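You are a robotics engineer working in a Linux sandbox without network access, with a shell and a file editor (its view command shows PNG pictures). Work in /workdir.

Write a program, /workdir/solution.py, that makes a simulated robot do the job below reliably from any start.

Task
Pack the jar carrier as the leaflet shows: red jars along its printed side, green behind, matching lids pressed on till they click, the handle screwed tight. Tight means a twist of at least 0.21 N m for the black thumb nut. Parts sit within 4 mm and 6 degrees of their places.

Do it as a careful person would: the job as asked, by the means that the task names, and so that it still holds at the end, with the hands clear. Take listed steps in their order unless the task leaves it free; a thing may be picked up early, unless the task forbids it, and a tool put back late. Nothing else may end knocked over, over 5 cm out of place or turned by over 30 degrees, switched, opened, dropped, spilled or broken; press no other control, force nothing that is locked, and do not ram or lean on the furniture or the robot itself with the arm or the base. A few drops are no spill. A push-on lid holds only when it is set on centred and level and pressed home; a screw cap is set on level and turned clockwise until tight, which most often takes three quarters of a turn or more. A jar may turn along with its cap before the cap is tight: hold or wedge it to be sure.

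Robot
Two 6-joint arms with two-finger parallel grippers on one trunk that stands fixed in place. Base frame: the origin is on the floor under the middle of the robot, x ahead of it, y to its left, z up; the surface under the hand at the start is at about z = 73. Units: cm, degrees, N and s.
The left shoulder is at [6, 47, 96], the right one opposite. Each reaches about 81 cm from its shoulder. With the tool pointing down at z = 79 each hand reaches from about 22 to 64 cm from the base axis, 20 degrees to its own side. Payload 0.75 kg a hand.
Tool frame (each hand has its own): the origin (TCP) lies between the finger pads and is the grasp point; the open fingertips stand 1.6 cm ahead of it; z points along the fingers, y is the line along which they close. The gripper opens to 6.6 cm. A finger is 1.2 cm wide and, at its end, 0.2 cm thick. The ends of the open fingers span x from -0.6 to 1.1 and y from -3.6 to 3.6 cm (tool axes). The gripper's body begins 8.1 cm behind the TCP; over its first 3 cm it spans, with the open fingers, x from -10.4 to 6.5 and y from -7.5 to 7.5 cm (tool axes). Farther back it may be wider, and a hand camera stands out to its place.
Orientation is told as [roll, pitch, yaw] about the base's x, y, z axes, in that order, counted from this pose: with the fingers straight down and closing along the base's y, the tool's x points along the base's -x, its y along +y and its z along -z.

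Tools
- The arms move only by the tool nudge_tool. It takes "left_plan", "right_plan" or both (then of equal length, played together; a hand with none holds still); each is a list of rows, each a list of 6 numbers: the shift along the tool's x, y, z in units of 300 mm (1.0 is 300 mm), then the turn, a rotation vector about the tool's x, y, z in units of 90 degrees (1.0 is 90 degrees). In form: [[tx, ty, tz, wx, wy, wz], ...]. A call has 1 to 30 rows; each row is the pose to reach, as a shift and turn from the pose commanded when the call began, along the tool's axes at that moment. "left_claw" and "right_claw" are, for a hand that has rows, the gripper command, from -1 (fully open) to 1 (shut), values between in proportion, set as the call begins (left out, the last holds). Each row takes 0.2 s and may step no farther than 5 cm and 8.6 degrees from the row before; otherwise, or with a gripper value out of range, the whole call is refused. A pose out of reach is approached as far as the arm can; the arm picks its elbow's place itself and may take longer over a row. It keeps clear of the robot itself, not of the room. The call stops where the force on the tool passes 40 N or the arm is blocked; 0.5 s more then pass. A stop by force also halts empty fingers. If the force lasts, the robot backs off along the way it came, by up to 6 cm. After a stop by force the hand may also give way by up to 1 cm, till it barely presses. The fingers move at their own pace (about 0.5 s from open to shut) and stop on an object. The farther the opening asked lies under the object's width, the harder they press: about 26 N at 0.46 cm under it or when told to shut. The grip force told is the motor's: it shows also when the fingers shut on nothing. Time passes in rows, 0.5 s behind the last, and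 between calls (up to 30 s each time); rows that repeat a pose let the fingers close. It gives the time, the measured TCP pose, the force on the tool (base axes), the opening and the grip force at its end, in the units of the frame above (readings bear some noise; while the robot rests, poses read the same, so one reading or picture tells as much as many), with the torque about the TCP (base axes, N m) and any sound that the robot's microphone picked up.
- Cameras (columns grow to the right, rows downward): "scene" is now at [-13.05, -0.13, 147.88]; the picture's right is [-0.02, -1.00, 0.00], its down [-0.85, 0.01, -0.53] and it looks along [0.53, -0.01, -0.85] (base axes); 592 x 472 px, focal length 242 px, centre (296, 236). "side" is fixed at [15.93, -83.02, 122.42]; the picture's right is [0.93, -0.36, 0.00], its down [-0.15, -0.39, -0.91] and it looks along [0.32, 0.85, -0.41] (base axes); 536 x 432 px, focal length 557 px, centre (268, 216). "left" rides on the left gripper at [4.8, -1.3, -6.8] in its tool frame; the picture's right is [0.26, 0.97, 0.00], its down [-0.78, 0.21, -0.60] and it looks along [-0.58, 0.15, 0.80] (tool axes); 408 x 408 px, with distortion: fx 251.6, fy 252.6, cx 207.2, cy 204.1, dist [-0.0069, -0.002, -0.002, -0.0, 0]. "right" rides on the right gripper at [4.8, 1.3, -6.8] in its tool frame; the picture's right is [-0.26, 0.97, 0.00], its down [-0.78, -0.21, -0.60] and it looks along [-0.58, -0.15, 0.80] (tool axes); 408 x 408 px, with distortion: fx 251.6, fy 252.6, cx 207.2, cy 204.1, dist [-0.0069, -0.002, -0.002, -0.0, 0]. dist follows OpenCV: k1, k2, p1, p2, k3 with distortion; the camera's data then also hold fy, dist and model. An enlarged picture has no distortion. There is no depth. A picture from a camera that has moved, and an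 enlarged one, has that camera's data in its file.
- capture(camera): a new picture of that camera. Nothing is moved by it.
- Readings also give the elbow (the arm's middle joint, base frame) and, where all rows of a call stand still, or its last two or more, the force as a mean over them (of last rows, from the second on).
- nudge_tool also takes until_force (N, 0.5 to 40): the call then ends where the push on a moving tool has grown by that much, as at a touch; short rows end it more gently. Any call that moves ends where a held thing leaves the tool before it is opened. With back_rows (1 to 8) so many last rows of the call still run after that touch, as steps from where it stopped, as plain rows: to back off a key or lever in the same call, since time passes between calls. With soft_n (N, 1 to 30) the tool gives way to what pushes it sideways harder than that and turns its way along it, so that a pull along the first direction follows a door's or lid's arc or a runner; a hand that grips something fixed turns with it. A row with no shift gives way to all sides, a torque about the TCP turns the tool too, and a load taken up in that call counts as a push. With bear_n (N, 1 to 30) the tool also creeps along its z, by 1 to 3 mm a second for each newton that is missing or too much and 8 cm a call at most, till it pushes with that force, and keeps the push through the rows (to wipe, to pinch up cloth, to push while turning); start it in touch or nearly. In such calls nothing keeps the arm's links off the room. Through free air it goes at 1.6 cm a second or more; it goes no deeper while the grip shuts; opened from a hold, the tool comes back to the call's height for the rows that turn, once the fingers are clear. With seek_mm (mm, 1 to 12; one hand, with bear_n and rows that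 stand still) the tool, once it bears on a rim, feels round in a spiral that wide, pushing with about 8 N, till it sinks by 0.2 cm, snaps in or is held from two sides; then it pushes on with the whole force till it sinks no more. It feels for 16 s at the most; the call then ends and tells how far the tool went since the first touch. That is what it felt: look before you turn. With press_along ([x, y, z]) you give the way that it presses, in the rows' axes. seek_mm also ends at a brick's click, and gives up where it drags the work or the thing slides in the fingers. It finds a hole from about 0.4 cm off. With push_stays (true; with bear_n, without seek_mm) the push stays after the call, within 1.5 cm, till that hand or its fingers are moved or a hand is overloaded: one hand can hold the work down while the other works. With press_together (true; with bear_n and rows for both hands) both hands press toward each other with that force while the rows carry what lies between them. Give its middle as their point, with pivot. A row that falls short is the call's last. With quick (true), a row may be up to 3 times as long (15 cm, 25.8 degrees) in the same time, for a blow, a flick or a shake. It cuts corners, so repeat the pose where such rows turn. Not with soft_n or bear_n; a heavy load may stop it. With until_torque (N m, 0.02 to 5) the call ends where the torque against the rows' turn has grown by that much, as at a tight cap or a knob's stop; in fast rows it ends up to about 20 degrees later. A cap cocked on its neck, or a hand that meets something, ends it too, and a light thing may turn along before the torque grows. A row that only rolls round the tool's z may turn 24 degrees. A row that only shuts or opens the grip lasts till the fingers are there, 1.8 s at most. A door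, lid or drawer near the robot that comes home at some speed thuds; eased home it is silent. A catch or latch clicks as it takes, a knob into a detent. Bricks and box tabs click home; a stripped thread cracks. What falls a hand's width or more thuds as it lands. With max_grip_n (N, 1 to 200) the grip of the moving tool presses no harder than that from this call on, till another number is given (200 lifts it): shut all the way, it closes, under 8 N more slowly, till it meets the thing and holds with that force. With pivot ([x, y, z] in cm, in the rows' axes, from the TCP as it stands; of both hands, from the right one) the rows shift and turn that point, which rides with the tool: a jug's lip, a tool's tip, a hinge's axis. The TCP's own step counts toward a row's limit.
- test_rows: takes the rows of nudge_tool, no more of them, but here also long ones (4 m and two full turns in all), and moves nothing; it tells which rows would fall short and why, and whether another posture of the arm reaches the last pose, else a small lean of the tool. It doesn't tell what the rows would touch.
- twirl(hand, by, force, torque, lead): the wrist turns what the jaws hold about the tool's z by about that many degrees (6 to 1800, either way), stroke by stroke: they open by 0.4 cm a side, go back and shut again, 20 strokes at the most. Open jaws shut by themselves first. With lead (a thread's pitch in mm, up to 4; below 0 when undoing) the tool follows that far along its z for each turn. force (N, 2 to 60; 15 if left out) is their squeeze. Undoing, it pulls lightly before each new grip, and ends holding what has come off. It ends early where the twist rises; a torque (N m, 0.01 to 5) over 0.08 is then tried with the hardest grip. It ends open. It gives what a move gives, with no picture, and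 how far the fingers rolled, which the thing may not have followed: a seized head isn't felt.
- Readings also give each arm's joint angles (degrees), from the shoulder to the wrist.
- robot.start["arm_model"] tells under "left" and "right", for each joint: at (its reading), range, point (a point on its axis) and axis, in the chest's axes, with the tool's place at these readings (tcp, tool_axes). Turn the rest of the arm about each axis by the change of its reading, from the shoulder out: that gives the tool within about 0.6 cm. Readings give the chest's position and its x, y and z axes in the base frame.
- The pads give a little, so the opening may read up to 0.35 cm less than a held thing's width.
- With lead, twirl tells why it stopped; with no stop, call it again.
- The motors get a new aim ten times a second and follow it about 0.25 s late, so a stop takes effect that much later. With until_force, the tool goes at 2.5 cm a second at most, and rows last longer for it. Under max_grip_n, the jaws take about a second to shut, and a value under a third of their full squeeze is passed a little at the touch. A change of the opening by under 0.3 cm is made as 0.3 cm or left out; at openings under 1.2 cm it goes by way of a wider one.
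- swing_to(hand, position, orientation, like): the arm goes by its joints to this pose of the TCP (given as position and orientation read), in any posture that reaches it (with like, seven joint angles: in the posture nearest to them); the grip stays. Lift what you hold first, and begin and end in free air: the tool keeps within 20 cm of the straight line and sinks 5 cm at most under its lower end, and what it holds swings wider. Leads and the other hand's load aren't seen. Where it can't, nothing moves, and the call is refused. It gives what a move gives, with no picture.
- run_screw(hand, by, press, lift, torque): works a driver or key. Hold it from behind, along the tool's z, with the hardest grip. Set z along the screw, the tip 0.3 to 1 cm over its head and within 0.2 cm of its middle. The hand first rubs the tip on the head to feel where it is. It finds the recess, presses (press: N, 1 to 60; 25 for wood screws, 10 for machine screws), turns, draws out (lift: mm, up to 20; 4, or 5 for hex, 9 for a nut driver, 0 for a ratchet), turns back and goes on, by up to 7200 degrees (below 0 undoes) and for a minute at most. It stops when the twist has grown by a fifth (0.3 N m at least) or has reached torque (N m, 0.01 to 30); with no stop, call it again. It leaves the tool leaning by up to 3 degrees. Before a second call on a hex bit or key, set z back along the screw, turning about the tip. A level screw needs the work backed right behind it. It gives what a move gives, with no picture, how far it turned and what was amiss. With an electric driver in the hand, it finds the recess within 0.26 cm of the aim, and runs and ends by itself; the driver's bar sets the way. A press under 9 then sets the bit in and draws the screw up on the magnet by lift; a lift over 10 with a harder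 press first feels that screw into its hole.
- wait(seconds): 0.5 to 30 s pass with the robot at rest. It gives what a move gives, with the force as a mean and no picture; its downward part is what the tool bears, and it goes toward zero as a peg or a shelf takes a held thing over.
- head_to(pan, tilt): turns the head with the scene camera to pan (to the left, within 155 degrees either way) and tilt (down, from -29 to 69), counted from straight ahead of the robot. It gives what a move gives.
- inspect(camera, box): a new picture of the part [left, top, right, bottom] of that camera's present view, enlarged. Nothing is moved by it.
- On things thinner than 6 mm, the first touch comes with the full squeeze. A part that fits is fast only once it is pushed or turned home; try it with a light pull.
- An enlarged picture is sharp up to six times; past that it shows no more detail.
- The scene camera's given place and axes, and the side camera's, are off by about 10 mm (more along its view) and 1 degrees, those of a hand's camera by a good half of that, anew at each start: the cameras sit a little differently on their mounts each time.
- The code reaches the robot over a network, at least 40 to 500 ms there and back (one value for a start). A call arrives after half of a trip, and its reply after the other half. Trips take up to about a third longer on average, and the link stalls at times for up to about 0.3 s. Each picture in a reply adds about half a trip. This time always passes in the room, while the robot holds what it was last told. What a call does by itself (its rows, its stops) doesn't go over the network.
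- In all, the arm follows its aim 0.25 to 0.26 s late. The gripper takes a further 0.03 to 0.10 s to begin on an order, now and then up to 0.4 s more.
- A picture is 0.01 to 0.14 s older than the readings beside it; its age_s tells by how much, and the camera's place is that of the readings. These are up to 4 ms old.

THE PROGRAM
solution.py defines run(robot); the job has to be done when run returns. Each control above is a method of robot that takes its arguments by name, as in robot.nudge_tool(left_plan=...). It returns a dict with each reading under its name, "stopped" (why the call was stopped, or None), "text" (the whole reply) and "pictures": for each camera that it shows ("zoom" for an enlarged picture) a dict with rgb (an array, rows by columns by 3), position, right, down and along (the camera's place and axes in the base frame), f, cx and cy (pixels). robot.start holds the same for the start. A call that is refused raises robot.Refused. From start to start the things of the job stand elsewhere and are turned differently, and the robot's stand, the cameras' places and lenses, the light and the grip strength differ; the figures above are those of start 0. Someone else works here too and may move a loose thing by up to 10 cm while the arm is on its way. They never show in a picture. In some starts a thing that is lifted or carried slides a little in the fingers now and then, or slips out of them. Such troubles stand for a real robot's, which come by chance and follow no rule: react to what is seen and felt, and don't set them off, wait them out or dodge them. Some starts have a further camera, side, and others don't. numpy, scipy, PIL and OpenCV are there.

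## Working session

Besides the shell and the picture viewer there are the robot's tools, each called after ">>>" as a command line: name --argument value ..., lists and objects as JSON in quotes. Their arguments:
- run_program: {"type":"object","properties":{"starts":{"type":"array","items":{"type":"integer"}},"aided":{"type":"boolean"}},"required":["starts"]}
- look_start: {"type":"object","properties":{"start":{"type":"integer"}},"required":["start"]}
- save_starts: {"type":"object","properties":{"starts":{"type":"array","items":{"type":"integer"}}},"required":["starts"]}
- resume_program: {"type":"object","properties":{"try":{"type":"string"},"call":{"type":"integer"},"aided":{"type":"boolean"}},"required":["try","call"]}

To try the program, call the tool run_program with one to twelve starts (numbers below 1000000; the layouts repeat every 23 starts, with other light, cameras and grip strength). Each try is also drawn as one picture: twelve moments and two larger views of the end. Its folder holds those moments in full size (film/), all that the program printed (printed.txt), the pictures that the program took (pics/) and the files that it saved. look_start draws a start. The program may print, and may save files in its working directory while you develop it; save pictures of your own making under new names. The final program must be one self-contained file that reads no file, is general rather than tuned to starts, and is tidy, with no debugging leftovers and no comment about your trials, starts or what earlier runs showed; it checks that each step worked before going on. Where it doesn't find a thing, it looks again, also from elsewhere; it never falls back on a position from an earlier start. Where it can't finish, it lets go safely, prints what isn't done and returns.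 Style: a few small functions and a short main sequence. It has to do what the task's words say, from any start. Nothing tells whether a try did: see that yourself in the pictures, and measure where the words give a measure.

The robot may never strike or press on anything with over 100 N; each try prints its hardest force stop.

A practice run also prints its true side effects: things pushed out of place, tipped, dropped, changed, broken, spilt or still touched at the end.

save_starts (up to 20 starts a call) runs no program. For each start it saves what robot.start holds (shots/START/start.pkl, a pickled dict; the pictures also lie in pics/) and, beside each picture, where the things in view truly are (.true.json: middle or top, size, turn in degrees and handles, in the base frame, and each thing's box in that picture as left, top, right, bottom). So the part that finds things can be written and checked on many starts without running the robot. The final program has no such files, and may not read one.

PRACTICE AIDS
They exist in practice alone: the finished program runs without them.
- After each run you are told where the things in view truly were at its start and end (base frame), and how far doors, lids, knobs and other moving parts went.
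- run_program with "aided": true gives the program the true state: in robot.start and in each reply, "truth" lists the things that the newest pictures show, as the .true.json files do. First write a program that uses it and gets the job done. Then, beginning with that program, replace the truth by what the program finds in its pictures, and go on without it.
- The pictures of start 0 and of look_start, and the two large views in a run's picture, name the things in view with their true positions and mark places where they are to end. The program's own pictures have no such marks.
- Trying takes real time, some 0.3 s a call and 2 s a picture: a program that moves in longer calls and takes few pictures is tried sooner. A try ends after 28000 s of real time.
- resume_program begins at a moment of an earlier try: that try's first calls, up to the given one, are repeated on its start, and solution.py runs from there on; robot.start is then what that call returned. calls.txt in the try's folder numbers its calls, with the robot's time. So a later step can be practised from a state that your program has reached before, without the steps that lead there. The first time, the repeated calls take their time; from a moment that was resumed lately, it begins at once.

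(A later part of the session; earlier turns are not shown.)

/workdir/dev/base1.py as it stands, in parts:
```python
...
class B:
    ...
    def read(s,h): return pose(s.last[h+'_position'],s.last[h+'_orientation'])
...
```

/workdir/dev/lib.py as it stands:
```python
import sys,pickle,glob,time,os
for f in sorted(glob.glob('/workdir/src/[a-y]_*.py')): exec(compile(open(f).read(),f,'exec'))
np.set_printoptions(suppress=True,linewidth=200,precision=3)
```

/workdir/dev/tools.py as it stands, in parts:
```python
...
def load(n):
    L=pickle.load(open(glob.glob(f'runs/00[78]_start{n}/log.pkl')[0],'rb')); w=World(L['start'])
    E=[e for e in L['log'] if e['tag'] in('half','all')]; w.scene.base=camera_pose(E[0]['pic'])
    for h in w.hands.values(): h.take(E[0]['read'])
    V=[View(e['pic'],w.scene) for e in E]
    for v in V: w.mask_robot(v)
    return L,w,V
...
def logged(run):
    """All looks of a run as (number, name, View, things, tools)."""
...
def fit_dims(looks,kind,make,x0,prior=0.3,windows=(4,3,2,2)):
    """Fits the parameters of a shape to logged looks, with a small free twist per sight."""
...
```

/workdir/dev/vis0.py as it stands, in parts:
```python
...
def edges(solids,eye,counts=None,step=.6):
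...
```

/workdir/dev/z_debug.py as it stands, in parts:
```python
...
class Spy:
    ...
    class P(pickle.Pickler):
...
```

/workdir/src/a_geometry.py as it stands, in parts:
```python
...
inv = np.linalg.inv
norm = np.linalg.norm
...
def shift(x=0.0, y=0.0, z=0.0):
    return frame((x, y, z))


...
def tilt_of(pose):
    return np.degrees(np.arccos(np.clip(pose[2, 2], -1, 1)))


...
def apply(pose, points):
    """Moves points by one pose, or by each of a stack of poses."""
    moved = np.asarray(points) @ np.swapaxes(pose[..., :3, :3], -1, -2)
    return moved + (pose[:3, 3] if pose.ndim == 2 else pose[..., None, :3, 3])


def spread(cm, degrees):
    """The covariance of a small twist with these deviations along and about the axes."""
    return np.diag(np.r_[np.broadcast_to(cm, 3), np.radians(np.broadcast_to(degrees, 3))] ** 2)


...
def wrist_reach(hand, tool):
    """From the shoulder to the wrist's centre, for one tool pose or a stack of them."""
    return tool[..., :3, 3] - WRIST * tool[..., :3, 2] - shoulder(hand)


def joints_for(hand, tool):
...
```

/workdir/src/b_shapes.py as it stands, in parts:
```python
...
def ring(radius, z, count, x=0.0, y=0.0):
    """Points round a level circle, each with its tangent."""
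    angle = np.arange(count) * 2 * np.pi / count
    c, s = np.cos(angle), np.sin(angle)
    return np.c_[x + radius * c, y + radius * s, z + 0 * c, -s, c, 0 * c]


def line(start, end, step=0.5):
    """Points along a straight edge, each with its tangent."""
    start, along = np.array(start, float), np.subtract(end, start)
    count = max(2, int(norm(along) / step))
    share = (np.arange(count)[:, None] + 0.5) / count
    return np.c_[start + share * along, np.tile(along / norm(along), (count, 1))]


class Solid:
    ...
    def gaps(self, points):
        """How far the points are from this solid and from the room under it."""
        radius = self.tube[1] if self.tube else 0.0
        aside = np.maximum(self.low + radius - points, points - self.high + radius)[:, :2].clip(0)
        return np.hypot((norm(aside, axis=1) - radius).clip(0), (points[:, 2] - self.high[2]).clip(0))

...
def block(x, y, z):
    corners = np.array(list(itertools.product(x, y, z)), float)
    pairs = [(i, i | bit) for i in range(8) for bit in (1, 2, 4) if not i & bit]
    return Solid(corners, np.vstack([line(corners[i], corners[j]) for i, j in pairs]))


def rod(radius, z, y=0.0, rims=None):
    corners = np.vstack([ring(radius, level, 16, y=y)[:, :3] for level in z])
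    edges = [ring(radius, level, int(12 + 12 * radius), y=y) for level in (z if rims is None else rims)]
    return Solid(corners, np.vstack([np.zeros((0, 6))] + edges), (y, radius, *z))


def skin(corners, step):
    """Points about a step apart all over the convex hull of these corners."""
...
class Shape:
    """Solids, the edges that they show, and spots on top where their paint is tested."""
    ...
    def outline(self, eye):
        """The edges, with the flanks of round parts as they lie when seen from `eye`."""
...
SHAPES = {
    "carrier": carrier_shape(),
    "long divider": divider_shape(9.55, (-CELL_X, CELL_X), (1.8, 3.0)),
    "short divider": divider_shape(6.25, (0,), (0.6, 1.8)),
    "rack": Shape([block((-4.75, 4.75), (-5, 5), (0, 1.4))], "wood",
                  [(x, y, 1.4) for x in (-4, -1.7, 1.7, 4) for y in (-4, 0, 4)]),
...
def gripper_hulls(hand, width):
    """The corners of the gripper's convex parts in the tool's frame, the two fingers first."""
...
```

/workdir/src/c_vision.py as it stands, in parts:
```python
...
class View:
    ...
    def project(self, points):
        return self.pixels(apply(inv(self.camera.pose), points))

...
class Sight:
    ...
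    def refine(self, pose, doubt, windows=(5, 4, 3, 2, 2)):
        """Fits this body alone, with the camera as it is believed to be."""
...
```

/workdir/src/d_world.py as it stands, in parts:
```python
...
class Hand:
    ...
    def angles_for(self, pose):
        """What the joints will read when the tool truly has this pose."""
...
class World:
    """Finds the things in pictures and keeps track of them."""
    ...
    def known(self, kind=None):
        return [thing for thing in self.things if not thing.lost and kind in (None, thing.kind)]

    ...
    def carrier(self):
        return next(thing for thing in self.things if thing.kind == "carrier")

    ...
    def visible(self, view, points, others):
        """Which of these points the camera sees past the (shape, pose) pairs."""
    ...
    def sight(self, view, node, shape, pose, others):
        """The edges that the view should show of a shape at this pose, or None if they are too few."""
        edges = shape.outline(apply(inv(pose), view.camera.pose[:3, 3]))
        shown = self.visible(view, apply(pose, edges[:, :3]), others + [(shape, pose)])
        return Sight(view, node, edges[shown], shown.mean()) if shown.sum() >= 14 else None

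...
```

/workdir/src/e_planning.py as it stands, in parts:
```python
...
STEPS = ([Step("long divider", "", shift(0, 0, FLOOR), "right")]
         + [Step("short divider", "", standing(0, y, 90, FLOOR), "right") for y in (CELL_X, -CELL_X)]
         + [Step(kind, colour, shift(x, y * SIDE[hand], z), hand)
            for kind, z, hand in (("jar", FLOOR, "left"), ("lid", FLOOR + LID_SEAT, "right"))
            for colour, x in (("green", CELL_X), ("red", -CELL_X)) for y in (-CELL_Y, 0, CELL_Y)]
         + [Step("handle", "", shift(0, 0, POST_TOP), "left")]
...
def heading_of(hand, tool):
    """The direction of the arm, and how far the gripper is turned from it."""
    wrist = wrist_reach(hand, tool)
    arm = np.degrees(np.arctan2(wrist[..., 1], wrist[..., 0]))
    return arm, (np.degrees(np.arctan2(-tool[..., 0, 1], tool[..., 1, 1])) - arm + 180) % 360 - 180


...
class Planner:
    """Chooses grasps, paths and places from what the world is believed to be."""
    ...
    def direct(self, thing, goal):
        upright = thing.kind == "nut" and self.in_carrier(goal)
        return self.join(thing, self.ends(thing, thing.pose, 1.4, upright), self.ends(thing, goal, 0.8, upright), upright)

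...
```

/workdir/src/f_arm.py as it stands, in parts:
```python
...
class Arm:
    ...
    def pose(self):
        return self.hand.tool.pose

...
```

```bash
cd /workdir; grep -n "STEP 5" -A32 runs/011_start10/log.txt | cut -c1-220; echo;  grep -n "STEP 4" -A30 runs/011_start3/log.txt | cut -c1-220
```

```text
196: 150  295.1 STEP 5 green jar
197- 150  295.1 PICK green jar left at [39.88 23.95] cost 5.4 lean 0 tcp [0.15 0.   5.75]
198- 151  301.0  move l [2, 7, 2] to [39.98 23.85 83.15] lean 0 err [ 0.31 -0.29  0.63] 1.2 dq [-0.15 -0.72 -0.25  0.16 -0.27 -0.18] F [0.2, -0.6, 1.9] w 6.38
199- 152  301.0   look#66 scene mean 0.90 n7 green jar 0.90 d[-0.  0.  0.] 
200- 153  301.0   look#67 left mean 0.87 n9 green jar 0.88 d[-0.02 -0.04  0.02] 
201- 154  304.9  move l [2, 4] to [39.97 23.85 81.55] lean 0 err [0.16 0.02 0.06] 0.1 dq [ 0.15  0.08 -0.3  -0.01  0.16  0.02] F [0.0, -1.0, 1.1] w 6.38
202- 155  304.9   look#68 left mean 0.84 n6 green jar 0.80 d[0.03 0.01 0.  ] 
203- 156  307.3  move l [2, 2] to [39.97 23.85 81.55] lean 0 err [-0.08  0.12 -0.19] 0.4 dq [ 0.04  0.17  0.18  0.08 -0.08 -0.33] F [-1.1, 0.9, 0.7] w 6.38
204- 157  307.3   look#69 left mean 0.85 n6 green jar 0.83 d[-0.01  0.   -0.01] 
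205- 158  310.1  move l [1, 5] to [39.96 23.84 78.75] lean 0 err [ 0.16 -0.11  0.16] 0.4 dq [-0.06 -0.13 -0.17  0.17 -0.1  -0.03] F [1.0, -0.5, 1.3] w 6.38
206- 159  311.6  grip l (0,) w 4.9 f 29.6 F [-0.6, 1.4, 3.1]
207- 159  311.6 INSERT carrier [3.3 6.6 0.8]
208- 160  317.3  move l [8, 8, 5] to [46.89  4.72 85.91] lean 0 err [-0.19 -0.06 -0.43] 0.6 dq [-0.12  0.52 -0.19 -0.18  0.18  0.12] F [-6.1, 5.3, -0.4] w 4.9
209- 161  317.3   look#70 scene mean 0.87 n11 green jar 0.95 d[0.01 0.16 0.06] tilt 0.6; carrier 0.90 d[-0.01 -0.01  0.  ] 
210- 162  317.3   look#71 left mean 0.82 n11 green jar 0.80 d[-0.04 -0.05  0.08] tilt 0.8; carrier 0.81 d[ 0.04 -0.04  0.05] LOW short divider:0.31
211- 163  322.0  move l [1, 3] to [46.9   4.66 83.8 ] lean 1 err [ 0.04  0.02 -0.11] 0.3 dq [-0.06 -0.09  0.39  0.3  -0.41 -0.1 ] F [1.0, -1.7, -0.7] w 4.9
212- 164  322.0   look#72 left mean 0.82 n10 green jar 0.80 d[-0.01  0.01 -0.01] tilt 0.2; carrier -1.00 d[ 0.02  0.02 -0.03] LOW short divider:0.48
213- 164  322.0 SEAT carrier [3.3 6.6 0.8]
214- 165  326.3  move l [11] to [46.92  4.67 79.4 ] lean 1 err [ 0.34 -0.41  1.15] 1.4 dq [-0.09 -0.64 -0.95  0.15  0.18 -0.08] F [4.5, -3.4, 8.5] w 4.9
215- 165  326.3 Traceback (most recent call last):
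216-  File "solution.py", line 1603, in run
217-    globals()["STEPS_"] = STEPS; _run(Spy(robot))
218-                                 ~~~~^^^^^^^^^^^^
219-  File "solution.py", line 1510, in run
220-    packer.pack(step)
221-    ~~~~~~~~~~~^^^^^^
222-  File "solution.py", line 1547, in new
223-    r = old(self, *a, **k)
224-  File "solution.py", line 1500, in pack
225-    self.insert(arm, base, place)
226-    ~~~~~~~~~~~^^^^^^^^^^^^^^^^^^
227-  File "solution.py", line 1547, in new
228-    r = old(self, *a, **k)

191: 154  314.0 STEP 4 green jar
192- 154  314.0 PICK green jar left at [60.05 10.94] cost 5.0 lean 27 tcp [-0.32  0.    5.86]
193- 155  321.4  move l [2, 8, 2] to [59.74 11.03 83.15] lean 27 err [0.66 0.01 0.83] 1.1 dq [ 0.44  0.19 -1.77 -0.48  0.64  0.18] F [-0.1, 0.1, 1.6] w 6.38
194- 156  321.4   look#67 scene mean 0.80 n9 green jar 0.78 d[-0.01 -0.01  0.  ] 
195- 157  321.4   look#68 left mean 0.78 n1 green jar 0.78 d[-0.    0.1   0.06] 
196- 158  324.6  move l [2, 5] to [59.71 11.05 81.55] lean 27 err [-0.16 -0.06  0.09] 0.3 dq [-0.13 -0.09 -0.1  -0.13  0.52 -0.01] F [1.2, -0.1, 2.2] w 6.38
197- 159  324.6   look#69 left mean 0.78 n1 green jar 0.78 d[-0.05  0.03  0.01] 
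198- 160  327.2  move l [1, 5] to [59.67 11.07 78.86] lean 27 err [-0.3   0.02 -0.3 ] 0.5 dq [-0.02 -0.2   0.88 -0.45 -0.47  0.36] F [-0.8, 1.8, 1.0] w 6.38
199- 161  329.1  grip l (0,) w 4.88 f 32.6 F [-4.8, 2.8, 1.5]
200- 161  329.1 INSERT carrier [ 3.32 -0.01  0.8 ]
201- 162  334.0  move l [4, 13, 1] to [46.8  -4.03 85.57] lean 27 err [-0.09  0.16 -0.31] 0.5 dq [-0.02 -0.03  0.52  0.2  -0.09 -0.06] F [-0.6, -0.1, 0.2] w 4.88
202- 163  334.0   look#70 scene mean 0.84 n11 green jar 0.99 d[0.04 0.01 0.06] tilt 0.2; carrier 0.88 d[0. 0. 0.] LOW short divider:0.45
203- 164  334.0   look#71 left mean 0.66 n5 green jar 0.76 d[ 0.   -0.01  0.05] tilt 0.4; carrier -1.00 d[0.02 0.02 0.01] LOW short divider:0.32 nut:0.39
204- 165  338.7  move l [1, 3] to [46.82 -4.08 83.48] lean 26 err [ 0.06  0.14 -0.31] 0.4 dq [ 0.07 -0.15  0.88  0.09 -0.78 -0.15] F [-0.2, 0.8, -0.2] w 4.88
205- 166  338.7   look#72 left mean 0.72 n5 green jar 0.81 d[-0.   -0.    0.05] tilt 0.5; carrier -1.00 d[-0.03 -0.03 -0.02] LOW short divider:0.25
206- 167  341.4  move l [2, 2] to [46.81 -4.16 83.44] lean 25 err [ 0.15 -0.03  0.13] 0.4 dq [ 0.02  0.1  -0.42  0.26  0.04 -0.32] F [-0.7, -0.5, -0.1] w 4.88
207- 168  341.4   look#73 left mean 0.84 n4 green jar 0.80 d[-0. -0.  0.] tilt 0.2; carrier -1.00 d[-0.03 -0.01 -0.01] 
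208- 169  343.8  move l [1, 2] to [46.79 -4.17 83.44] lean 25 err [-0.    0.02 -0.1 ] 0.2 dq [ 0.03  0.21 -0.24 -0.07  0.2   0.04] F [-1.5, 1.9, -0.1] w 4.88
209- 170  343.8   look#74 left mean 0.74 n6 green jar 0.84 d[-0.    0.01  0.01] tilt 0.2; carrier -1.00 d[ 0.    0.01 -0.01] LOW short divider:0.26
210- 170  343.8 SEAT carrier [ 3.32 -0.01  0.8 ]
211- 171  347.7  move l [11] to [46.79 -4.17 79.03] lean 25 err [ 0.5  -1.01  3.85] 3.6 dq [-0.07 -2.75 -1.   -0.83  0.22 -0.53] F [-6.5, 7.9, 21.7] w 4.88
212- 171  347.7 Traceback (most recent call last):
213-  File "solution.py", line 1603, in run
214-    globals()["STEPS_"] = STEPS; _run(Spy(robot))
215-                                 ~~~~^^^^^^^^^^^^
216-  File "solution.py", line 1510, in run
217-    packer.pack(step)
218-    ~~~~~~~~~~~^^^^^^
219-  File "solution.py", line 1547, in new
220-    r = old(self, *a, **k)
221-  File "solution.py", line 1500, in pack
```

```bash
cd /workdir; grep "TRUE" runs/011_start3/log.txt | cut -c1-120; grep "TRUE" runs/011_start10/log.txt | tail -6| cut -c1-120; sed -n 160,186p runs/011_start3/log.txt | cut -c1-200; python3 - <<'E'
import cv2,numpy as np
fs=['runs/011_start3/o070_scene.jpg','runs/011_start10/o070_scene.jpg','runs/011_start10/o072_left.jpg']
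ims=[cv2.imread(f) for f in fs]
ims=[cv2.resize(i,(int(i.shape[1]*600/i.shape[0]),600)) for i in ims]
cv2.imwrite('/tmp/m.jpg',np.hstack(ims))
E
```

```text
  82  166.3    TRUE carrier [42.7, -4.2, 80.5] -7.0 believed [43.61 -4.22] -7.3
  82  166.3    TRUE long divider [0.09 0.11 2.6 ] yaw 0.0 tilt 0 [73.8, 77.4]
 105  216.6    TRUE carrier [42.8, -4.2, 80.5] -7.0 believed [43.64 -4.18] -7.3
 105  216.6    TRUE long divider [-0.01  0.1   2.6 ] yaw 0.0 tilt 0 [73.8, 77.4]
 105  216.6    TRUE short divider [0.08 3.44 2.6 ] yaw 270.0 tilt 0 [73.8, 77.4]
 129  266.7    TRUE carrier [42.8, -4.2, 80.5] -7.0 believed [43.63 -4.21] -7.3
 129  266.7    TRUE long divider [-0.01  0.1   2.6 ] yaw 0.0 tilt 0 [73.8, 77.4]
 129  266.7    TRUE short divider [-0.02 -3.13  2.6 ] yaw 270.0 tilt 0 [73.8, 77.4]
 129  266.7    TRUE short divider [0.08 3.44 2.6 ] yaw 270.0 tilt 0 [73.8, 77.4]
 154  314.0    TRUE carrier [42.8, -4.2, 80.5] -7.0 believed [43.61 -4.23] -7.2
 154  314.0    TRUE long divider [-0.11  0.09  2.6 ] yaw 0.0 tilt 0 [73.8, 77.4]
 154  314.0    TRUE short divider [-0.12 -3.14  2.6 ] yaw -79.0 tilt 0 [73.8, 77.4]
 154  314.0    TRUE short divider [-0.02  3.42  2.6 ] yaw 270.0 tilt 0 [73.8, 77.4]
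 154  314.0    TRUE crunchy paste jar [ 2.8 -5.6  4.2] yaw -68.0 tilt 0 [73.8, 80.6]
 150  295.1    TRUE carrier [43.3, -1.4, 80.5] -2.0 believed [43.23 -1.4 ] -2.6
 150  295.1    TRUE long divider [ 0.  -0.1  2.6] yaw -1.0 tilt 0 [73.8, 77.4]
 150  295.1    TRUE short divider [-0.08 -3.4   2.6 ] yaw 269.0 tilt 0 [73.8, 77.4]
 150  295.1    TRUE short divider [0.08 3.3  2.6 ] yaw 269.0 tilt 4 [73.8, 77.4]
 150  295.1    TRUE crunchy paste jar [ 3.51 -0.18  4.2 ] yaw -46.0 tilt 0 [73.8, 80.6]
 150  295.1    TRUE crunchy paste jar [ 3.44 -6.78  4.2 ] yaw 206.0 tilt 0 [73.8, 80.6]
 132  280.8  move l [13] to [70.9  19.06 83.15] lean 38 err [-0.43 -0.04 -1.42] 1.2 dq [-0.2   0.85  0.58  0.13 -0.16 -0.38] F [-6.0, 3.5, 0.9] w 6.38
 133  280.8   look#56 scene mean 0.86 n5 green jar 0.88 d[-0.02 -0.    0.  ] 
 134  280.8   look#57 left mean 0.50 n1 green jar 0.50 d[-0.03  0.16  0.31] LOW green jar:0.50
 135  284.0  move l [2, 2] to [70.88 19.07 81.55] lean 38 err [-0.18  0.09 -0.51] 0.7 dq [-0.02  0.26  0.21  0.11  0.21 -0.35] F [-5.5, 2.2, 2.0] w 6.38
 136  284.0   look#58 left mean 0.64 n1 green jar 0.64 d[-0.03 -0.04 -0.01] 
 137  287.3  move l [3, 2] to [70.89 19.06 81.55] lean 38 err [-0.03 -0.05 -0.09] 0.6 dq [ 0.04  0.37 -0.71 -0.53  0.6   0.08] F [-8.2, 3.5, 1.9] w 6.38
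 138  287.3   look#59 left mean 0.59 n1 green jar 0.59 d[0.01 0.01 0.02] 
 139  290.6  move l [1, 5] to [70.89 19.07 78.8 ] lean 38 err [0.24 0.05 0.52] 0.4 dq [ 0.1  -0.01 -0.87 -0.01  0.52 -0.01] F [-0.7, 1.0, 1.4] w 6.38
 140  292.0  grip l (0,) w 4.88 f 33.0 F [-2.4, 0.7, 2.5]
 140  292.0 INSERT carrier [ 3.3 -6.6  0.8]
 141  297.7  move l [4, 16, 1] to [ 45.84 -10.68  86.33] lean 38 err [0.54 0.04 0.36] 1.7 dq [  0.15   5.76 -12.85   2.88   7.85  -3.59] F [0.4, 0.0, 0.0] w 4.88
 142  297.7   look#60 scene mean 0.91 n12 green jar 0.97 d[ 0.01  0.24 -0.21] tilt 0.8; carrier 0.86 d[ 0.01 -0.    0.  ] 
 143  297.7   look#61 left mean 0.88 n3 green jar 0.74 d[ 0.   -0.24  0.19] tilt 1.5; carrier -1.00 d[ 0.06 -0.24 -0.04] 
 144  302.1  move l [3, 4] to [ 45.23 -10.2   84.35] lean 35 err [-0.17  0.04 -0.06] 0.6 dq [-0.1   0.18 -0.42  0.23  0.74 -0.21] F [-4.3, 6.3, 0.0] w 4.88
 145  302.1   look#62 left mean 0.86 n4 green jar 0.83 d[-0.    0.01  0.  ] tilt 0.5; carrier -1.00 d[ 0.    0.07 -0.02] 
 146  304.6  move l [2, 2] to [ 45.21 -10.21  84.34] lean 35 err [-0.24  0.16 -0.2 ] 0.5 dq [-0.15 -0.97  2.16  0.15 -0.85  0.38] F [1.1, -0.3, 0.6] w 4.88
 147  304.6   look#63 left mean 0.88 n4 green jar 0.83 d[ 0. -0.  0.] tilt 0.3; carrier -1.00 d[-0.03  0.03 -0.  ] 
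 148  307.1  move l [2, 2] to [ 45.19 -10.21  84.34] lean 35 err [ 0.   -0.15  0.04] 0.3 dq [-0.13  0.22 -0.46  0.21 -0.08 -0.24] F [-5.3, 6.3, 0.1] w 4.88
 149  307.1   look#64 left mean 0.80 n4 green jar 0.77 d[ 0.01 -0.02 -0.  ] tilt 0.3; carrier -1.00 d[ 0.03 -0.02  0.01] 
 149  307.1 SEAT carrier [ 3.3 -6.6  0.8]
 150  311.0  move l [12] to [ 45.31 -10.33  79.95] lean 35 err [0.45 0.11 0.4 ] 0.4 dq [ 0.32  0.29 -1.29  0.32  0.69 -0.27] F [-3.4, 4.6, 0.6] w 4.88
 150  311.0 RELEASE carrier
 151  312.2  grip l (5.88,) w 5.88 f 0.0 F [-3.3, 5.1, 0.7]
 152  314.0  move l [5] to [ 45.6  -10.18  83.65] lean 35 err [-0.03  0.05 -0.26] 0.1 dq [ 0.   -0.06  0.57 -0.09 -0.39  0.2 ] F [1.8, -3.7, -2.4] w 5.88
 153  314.0   look#65 scene mean 0.85 n11 green jar -1.00 d[0.14 0.02 0.03] LOW short divider:0.41
 154  314.0   look#66 left mean 0.81 n8 green jar 0.39 d[ 0.01 -0.01 -0.03] LOW green jar:0.39
 154  314.0    TRUE carrier [42.8, -4.2, 80.5] -7.0 believed [43.61 -4.23] -7.2
```

View /tmp/m.jpg

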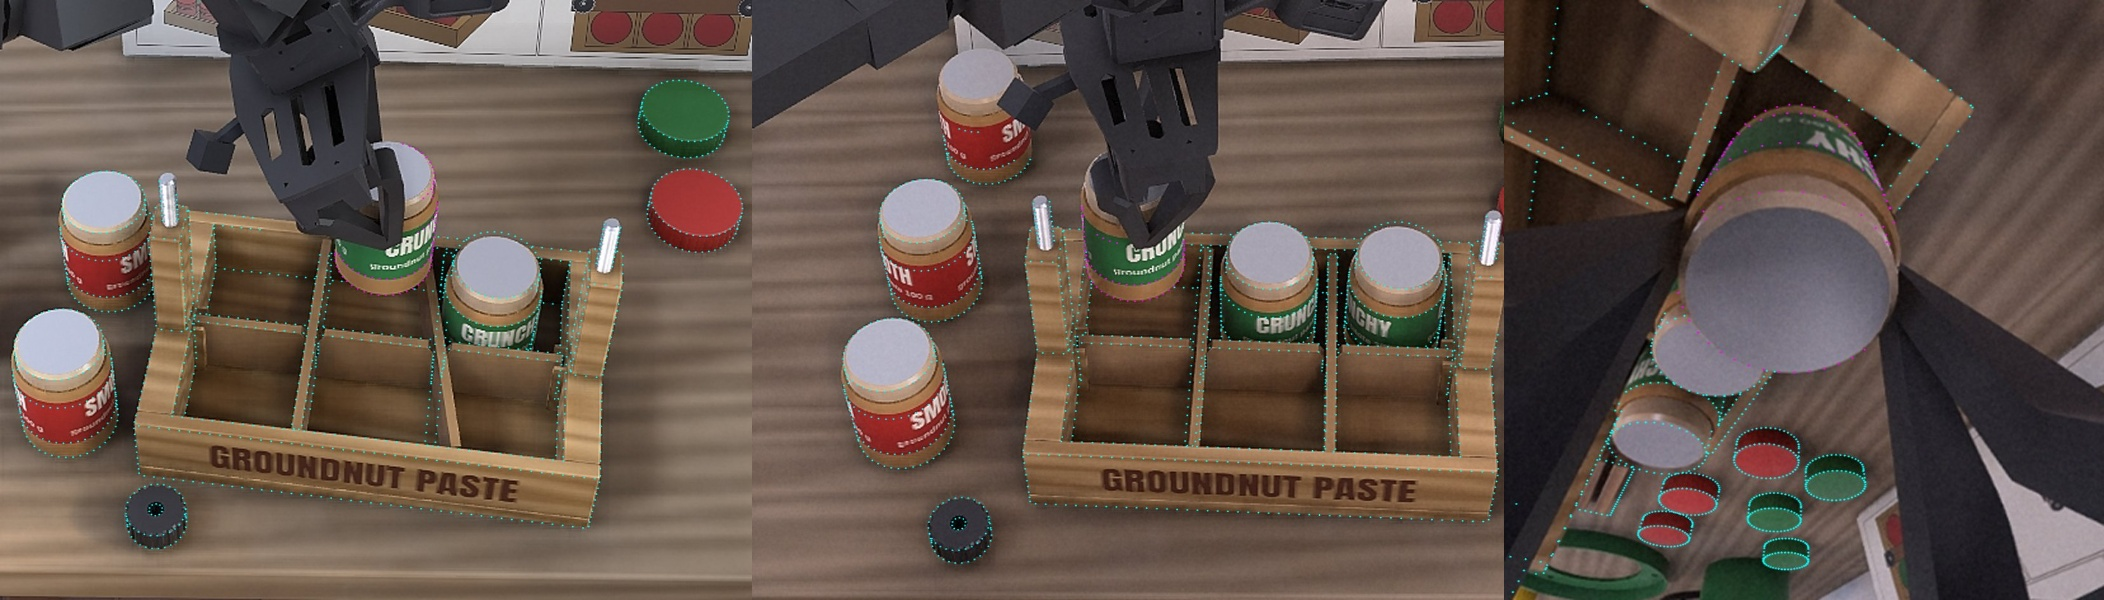

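```bash
cd /workdir; cat >> dev/tools.py <<'E'
def state(run,k):
    class U(pickle.Unpickler):
        def persistent_load(s, i): return globals()[i[1]] if i[0] == "cls" else SHAPES[i[1]]
    return U(open(f'runs/{run}/state{k}.pkl', "rb")).load()
E
cat > /tmp/a.py <<'E'
exec(open('dev/tools.py').read())
for k in (3,4):
    st=state('011_start3',k); w=st['world']; h=w.hands['left']
    print('sag',st['arms']['left']['sag'], st['arms']['right']['sag'])
    print([np.r_[w.belief.mean[j.slot][:3],np.degrees(w.belief.mean[j.slot][3:])].round(2) for j in h.joints+[h.tool]])
for n in (60,62,64):
    d=pickle.load(open(glob.glob(f'runs/011_start3/o0{n}_*.pkl')[0],'rb')); T=d['tools']['left'][0]
    C=[p for k,p,hh in d['things'] if k=='carrier'][0]; J=[p for k,p,hh in d['things'] if hh][0]
    print(n,norm(wrist_reach('left',T)),joints_for('left',T),h.angles_for(T),(inv(C)@J)[:3,3],tilt_of(J))
st=state('011_start3',3); w=st['world']; P=Planner(w); s=STEPS[3]
for t in w.known('jar'):
    if t.colour=='green':
        p=P.direct(t,w.carrier.pose@s.place); print(t.pose[:2,3],p.cost,p.hand,180-tilt_of(p.grasp.tool),[norm(wrist_reach(p.hand,shift(0,0,z)@p.goal@p.grasp.tool)) for z in (0,6)],heading_of(p.hand,p.goal@p.grasp.tool))
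d=pickle.load(open('runs/011_start10/o072_left.pkl','rb')); T,wd=d['tools']['left']; C=[p for k,p,hh in d['things'] if k=='carrier'][0]
T=shift(0,0,-4.2)@T
for i,c in enumerate(gripper_hulls('left',5.0)):
    pts=apply(inv(C)@T,skin(c,0.2)); print(i,[round(s.gaps(pts).min(),2) for s in SHAPES['carrier'].solids])
print(heading_of('left',T))
E
python3 /tmp/a.py
```

```text
sag [-0.055 -0.559 -0.456 -0.031 -0.047 -0.293] [-0.159 -1.688  0.059  0.041 -0.127 -0.164]
[array([-0.  ,  0.  , -0.01, -0.  ,  0.  ,  1.01]), array([-0.04,  0.  , -0.  ,  0.01,  0.  , -0.01]), array([ 0.  ,  0.  ,  0.  , -0.  , -0.14,  0.01]), array([ 0.  ,  0.  ,  0.01, -2.81, -0.  ,  0.  ]), array([ 0.  ,  0.  , -0.  ,  0.  , -1.76, -0.  ]), array([ 0.  ,  0.03, -0.04,  0.17,  0.01,  0.01]), array([ 0.01,  0.01,  0.  , -0.01, -0.  , -0.01])]
sag [ 0.102 -1.503 -1.411 -0.186 -0.118 -0.144] [ 0.473 -0.392 -0.166  0.098 -0.311  0.069]
[array([-0.01, -0.  , -0.01, -0.01,  0.  ,  1.01]), array([-0.06, -0.  , -0.  , -0.01,  0.12,  0.  ]), array([-0.01, -0.  ,  0.01, -0.  , -0.32, -0.01]), array([-0.01,  0.  ,  0.01, -2.67, -0.  , -0.01]), array([-0.01,  0.  , -0.01, -0.  , -1.71, -0.  ]), array([-0.01,  0.01, -0.05,  0.07,  0.02,  0.01]), array([ 0.03, -0.06, -0.07, -0.12, -0.05, -0.08])]
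60 60.35307971587926 [-49.783 -11.45   10.222 -21.457  60.791  38.006] [-50.787  -6.882   1.107 -17.988  67.039  36.15 ] [ 3.547 -5.875  7.136] 0.8425903740316464
62 59.65625632520254 [-50.602 -14.595  20.187 -21.634  56.374  39.279] [-51.602 -13.361  17.797 -18.701  59.451  38.743] [ 2.053 -5.609  4.958] 0.5062931325485893
64 59.636782092784735 [-50.581 -14.654  20.396 -21.663  55.531  39.349] [-51.581 -13.437  18.036 -18.724  58.596  38.814] [ 2.336 -5.766  5.011] 0.25432208096815384
[46.785 19.33 ] 7.078622907587434 left 38.0 [np.float64(58.158517148412024), np.float64(58.401451026351815)] (np.float64(-52.84884651319414), np.float64(-14.435019009164819))
[71.377 18.936] 6.8314782568698496 left 38.0 [np.float64(58.158517148412024), np.float64(58.401451026351815)] (np.float64(-52.84884651319414), np.float64(-14.435019009164819))
[60.034 10.966] 7.422667947941321 left 38.0 [np.float64(58.158517148412024), np.float64(58.401451026351815)] (np.float64(-52.84884651319414), np.float64(-14.435019009164819))
0 [np.float64(4.03), np.float64(6.49), np.float64(14.13), np.float64(13.11), np.float64(13.42), np.float64(5.2), np.float64(3.4), np.float64(2.0), np.float64(2.31)]
1 [np.float64(4.08), np.float64(12.1), np.float64(15.63), np.float64(15.81), np.float64(16.5), np.float64(0.42), np.float64(2.11), np.float64(4.65), np.float64(5.46)]
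2 [np.float64(9.58), np.float64(7.12), np.float64(13.46), np.float64(12.29), np.float64(12.63), np.float64(7.88), np.float64(6.07), np.float64(1.64), np.float64(1.94)]
3 [np.float64(9.66), np.float64(13.35), np.float64(15.43), np.float64(15.56), np.float64(16.25), np.float64(5.97), np.float64(5.96), np.float64(4.48), np.float64(5.21)]
4 [np.float64(13.66), np.float64(10.12), np.float64(15.45), np.float64(12.5), np.float64(12.74), np.float64(10.08), np.float64(10.07), np.float64(3.22), np.float64(2.28)]
5 [np.float64(13.68), np.float64(11.11), np.float64(15.1), np.float64(11.8), np.float64(11.79), np.float64(10.06), np.float64(10.0), np.float64(2.72), np.float64(0.78)]
6 [np.float64(12.17), np.float64(10.23), np.float64(20.81), np.float64(19.25), np.float64(19.52), np.float64(9.47), np.float64(8.47), np.float64(1.17), np.float64(0.0)]
7 [np.float64(14.16), np.float64(13.19), np.float64(11.76), np.float64(6.84), np.float64(6.78), np.float64(10.51), np.float64(11.7), np.float64(7.24), np.float64(7.08)]
8 [np.float64(17.09), np.float64(14.53), np.float64(18.0), np.float64(13.63), np.float64(12.85), np.float64(13.48), np.float64(13.42), np.float64(6.15), np.float64(3.16)]
(np.float64(-45.94275736294774), np.float64(-31.631183101395465))
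```

View /workdir/runs/011_start10/film.png

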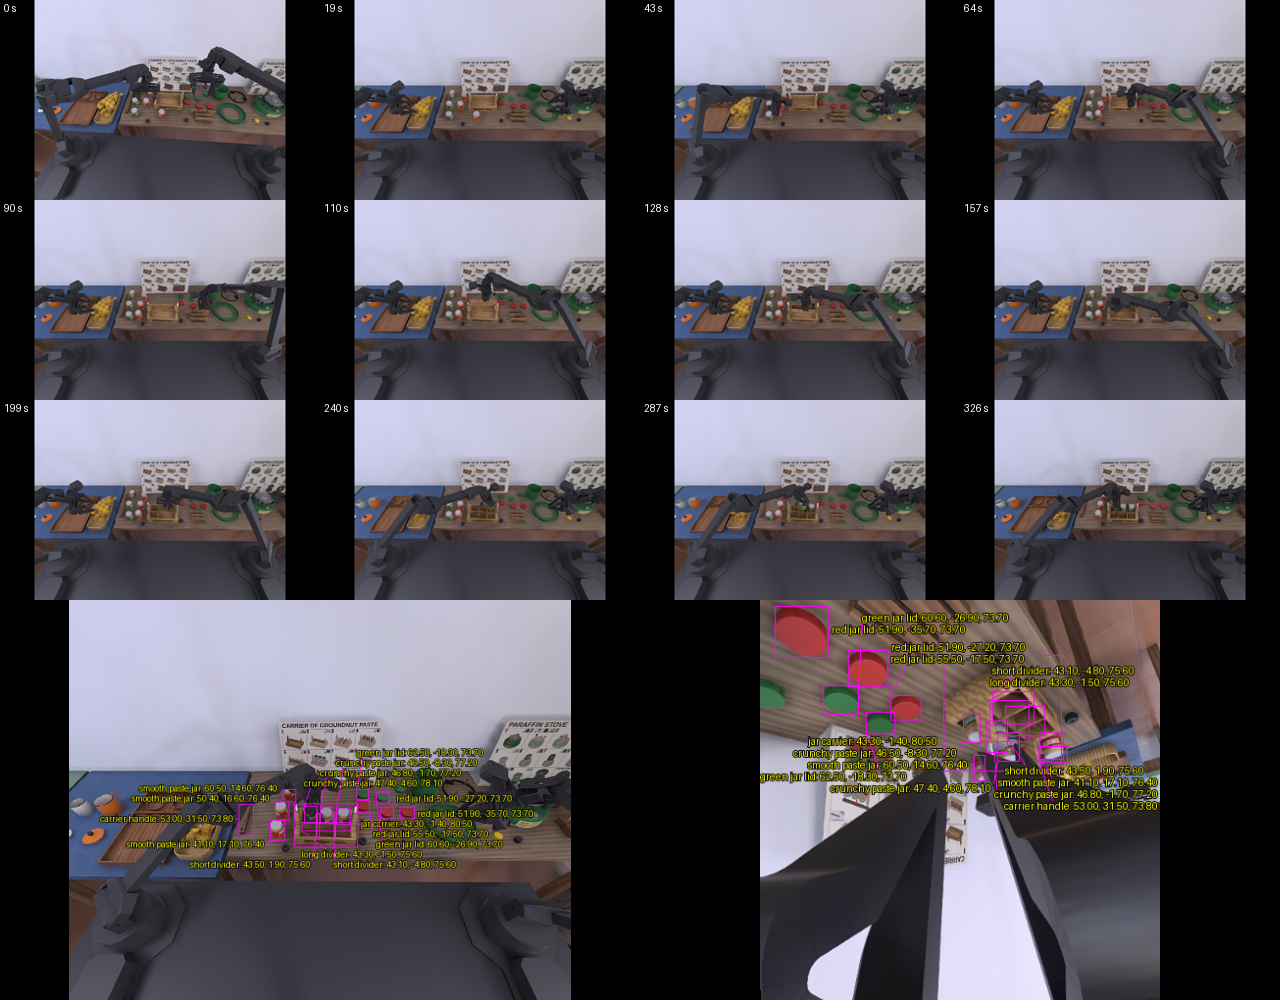

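```bash
cd /workdir; cat > /tmp/a.py <<'E'
exec(open('dev/tools.py').read())
import cv2
L={k:(n,v,t) for k,n,v,t,_ in logged('011_start3')}; L2={k:(n,v,t) for k,n,v,t,_ in logged('011_start10')}
ims=[]
for LL,k in ((L,57),(L,69),(L2,68),(L2,69)):
    n,v,t=LL[k]; w=World.__new__(World); im=cv2.resize(v.rgb,None,fx=2.4,fy=2.4,interpolation=cv2.INTER_CUBIC)
    for kind,pose,h in t:
        if kind!='jar': continue
        E=SHAPES[kind].outline(apply(inv(pose),v.camera.pose[:3,3])); P=apply(pose,E[:,:3]); P=P[w.visible(v,P,[(SHAPES[a],b) for a,b,c in t])]
        for p in v.project(P): cv2.circle(im,tuple(np.round(((p+.5)*2.4-.5)*16).astype(int)),18,(0,255,255),-1,cv2.LINE_AA,4)
    ims.append(im[:700,200:900])
cv2.imwrite('/tmp/m.jpg',np.vstack([np.hstack(ims[:2]),np.hstack(ims[2:])])[...,::-1])
E
python3 /tmp/a.py
```

```text
(no output)
```

View /tmp/m.jpg

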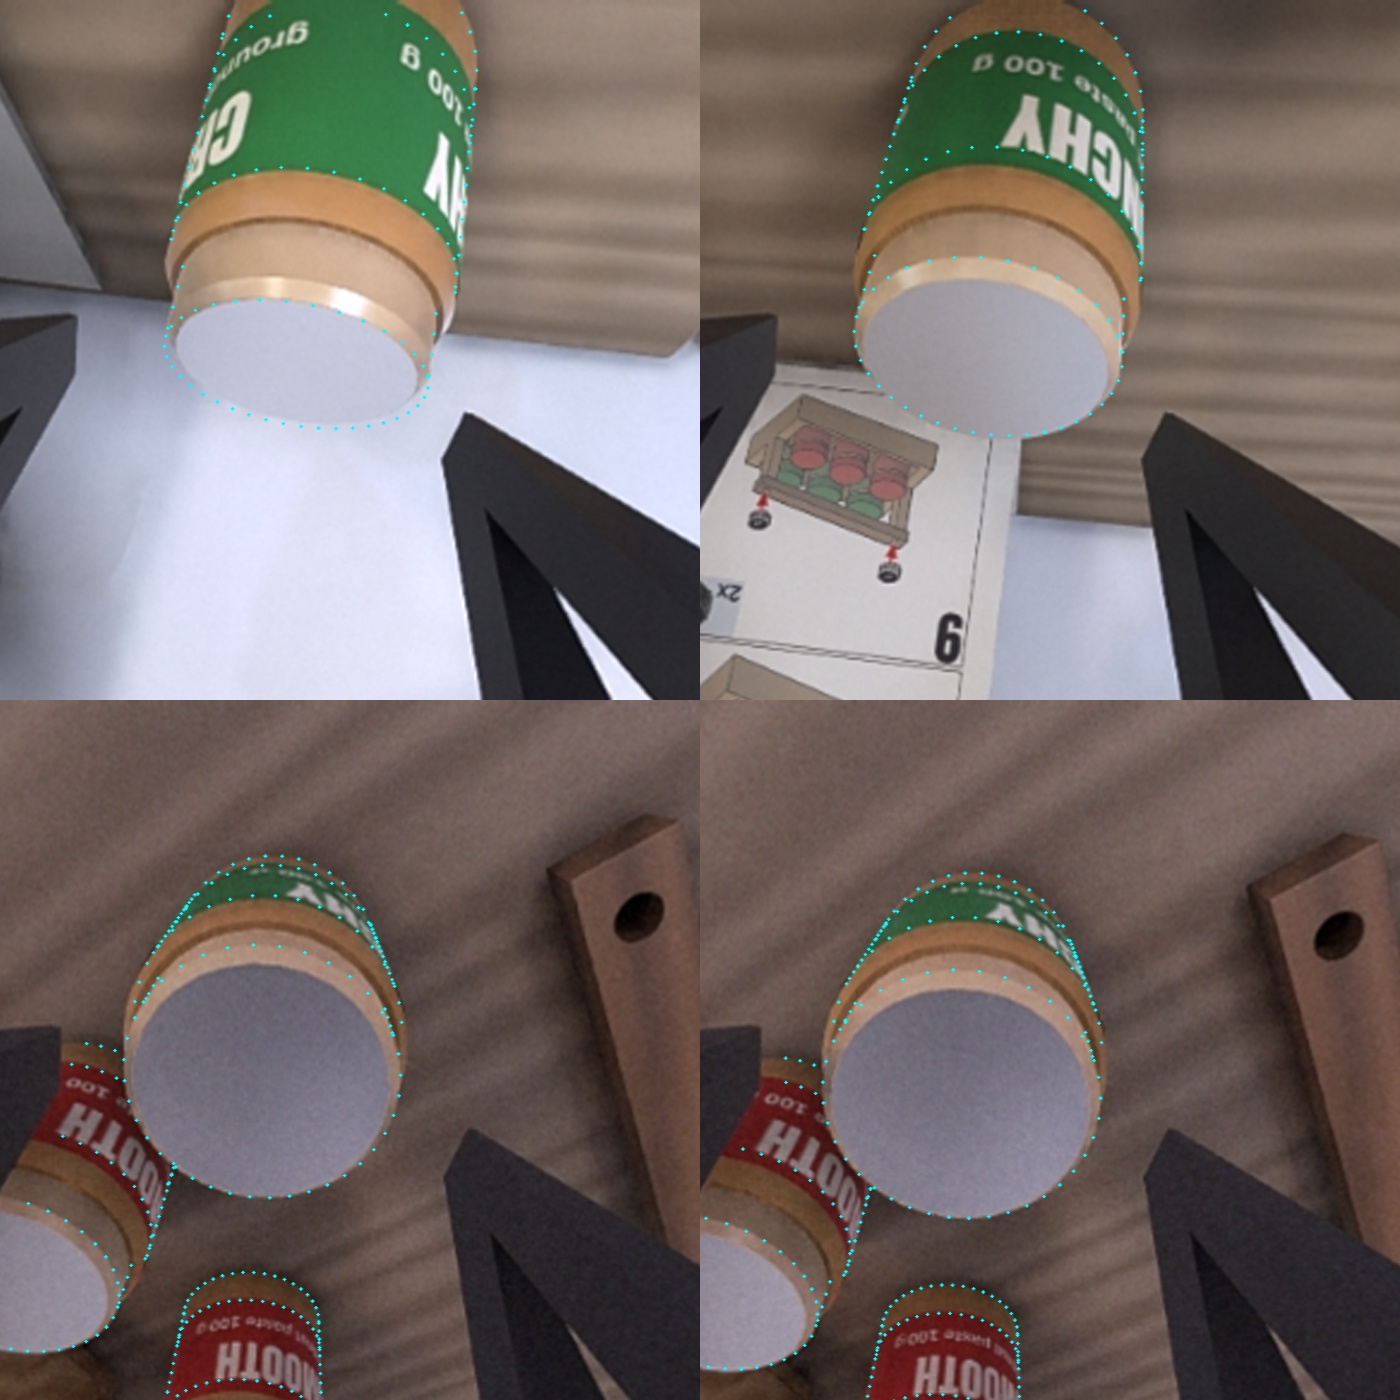

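```bash
cd /workdir; cat > /tmp/a.py <<'E'
exec(open('dev/tools.py').read())
L=logged('011_start3')+logged('011_start10')+logged('011_start1')
def make(x):
    r,zb,zs,l0,l1,rn,zn,rf=x
    return Shape([rod(r, (zb, zs), rims=(zb, l0, l1)), rod(rn, (zs, zn), rims=())], "pale", ring(1.4, 6.8, 8),[ring(rf,6.8,36)])
print('jar',fit_dims(L,'jar',make,[2.5,.2,5.4,1.5,4.8,2.22,6.55,2.03],windows=(4,3,2,2)))
def make(x): return Shape([rod(x[0], (x[1], x[2]))], "bright", ring(1.8, 1.4, 8))
print('lid',fit_dims(L,'lid',make,[2.6,0,1.4],windows=(3,2,2)))
def make(x): return Shape([rod(x[0], (x[1], x[2])), rod(x[3], (0, x[1]), rims=(0,))], "black", ring(0.9, 1.8, 8),[ring(x[4], x[2], 10)])
print('nut',fit_dims(L,'nut',make,[1.47,.6,1.8,1.0,.33],windows=(3,2,2)))
def make(x): return Shape([block((-x[0],x[0]), (-x[1],x[1]), (0, x[2]))], "wood", line((0, -12, 1.3), (0, 12, 1.3), 2),[ring(x[3], x[2], 14, y=y) for y in (-x[4],x[4])])
print('handle',fit_dims(L,'handle',make,[1.1,12,1.6,.5,10.55],windows=(3,2,2)))
E
time python3 /tmp/a.py
```

```text
jar (array([2.513, 0.295, 5.4  , 1.477, 5.036, 2.227, 6.55 , 2.044]), array([0.001, 0.005, 0.3  , 0.004, 0.003, 0.002, 0.3  , 0.001]), 338)
lid (array([2.604, 0.005, 1.402]), array([0.001, 0.008, 0.008]), 275)
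nut (array([1.468, 0.586, 1.755, 0.899, 0.359]), array([0.002, 0.013, 0.012, 0.017, 0.003]), 111)
handle (array([ 1.087, 12.   ,  1.538,  0.464, 10.553]), array([0.002, 0.02 , 0.009, 0.004, 0.02 ]), 45)
real	0m30.936s
user	0m30.698s
sys	0m0.612s
```

```bash
cd /workdir; cat > /tmp/a.py <<'E'
exec(open('dev/tools.py').read())
L=logged('011_start3')+logged('011_start10')
def make(x):
    r,zb,zs,l0,l1,rn,zn,rf=x
    return Shape([rod(r, (zb, zs), rims=(zb, l0, l1,zs)), rod(rn, (zs, zn), rims=(zn,))], "pale", ring(1.4, 6.8, 8),[ring(rf,6.8,36)])
near=[l for l in L if l[1]=='left']
x=fit_dims(near,'jar',make,[2.5,.2,5.6,1.5,5.0,2.22,6.55,2.04],windows=(3,2,2)); print(x)
S=make(x[0]); A={k:(n,v,t) for k,n,v,t,_ in logged('011_start3')}; B={k:(n,v,t) for k,n,v,t,_ in logged('011_start10')}
ims=[]
for LL,k in ((A,57),(A,69),(B,68)):
    n,v,t=LL[k]; w=World.__new__(World); im=cv2.resize(v.rgb,None,fx=3,fy=3,interpolation=cv2.INTER_CUBIC)
    for kind,pose,h in t:
        if kind!='jar': continue
        s=w.sight(v,None,S,pose,[(SHAPES[a],b) for a,b,c in t if b is not pose])
        if not s: continue
        pose=s.refine(pose,spread(.3,.5),(8,6,5,4,3,2,2)); print(round(s.support,2),end=' ')
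        for p in v.project(apply(pose,s.edges[:,:3])): cv2.circle(im,tuple(np.round(((p+.5)*3-.5)*16).astype(int)),18,(0,255,255),-1,cv2.LINE_AA,4)
    ims.append(im[:680,350:900])
cv2.imwrite('/tmp/m.jpg',np.hstack(ims)[...,::-1])
E
python3 /tmp/a.py
```

```text
(array([2.495, 0.28 , 5.642, 1.48 , 5.066, 2.212, 6.592, 2.022]), array([0.003, 0.009, 0.007, 0.007, 0.004, 0.003, 0.003, 0.003]), 81)
0.43 0.78 0.8 0.8 0.77 0.83 
```

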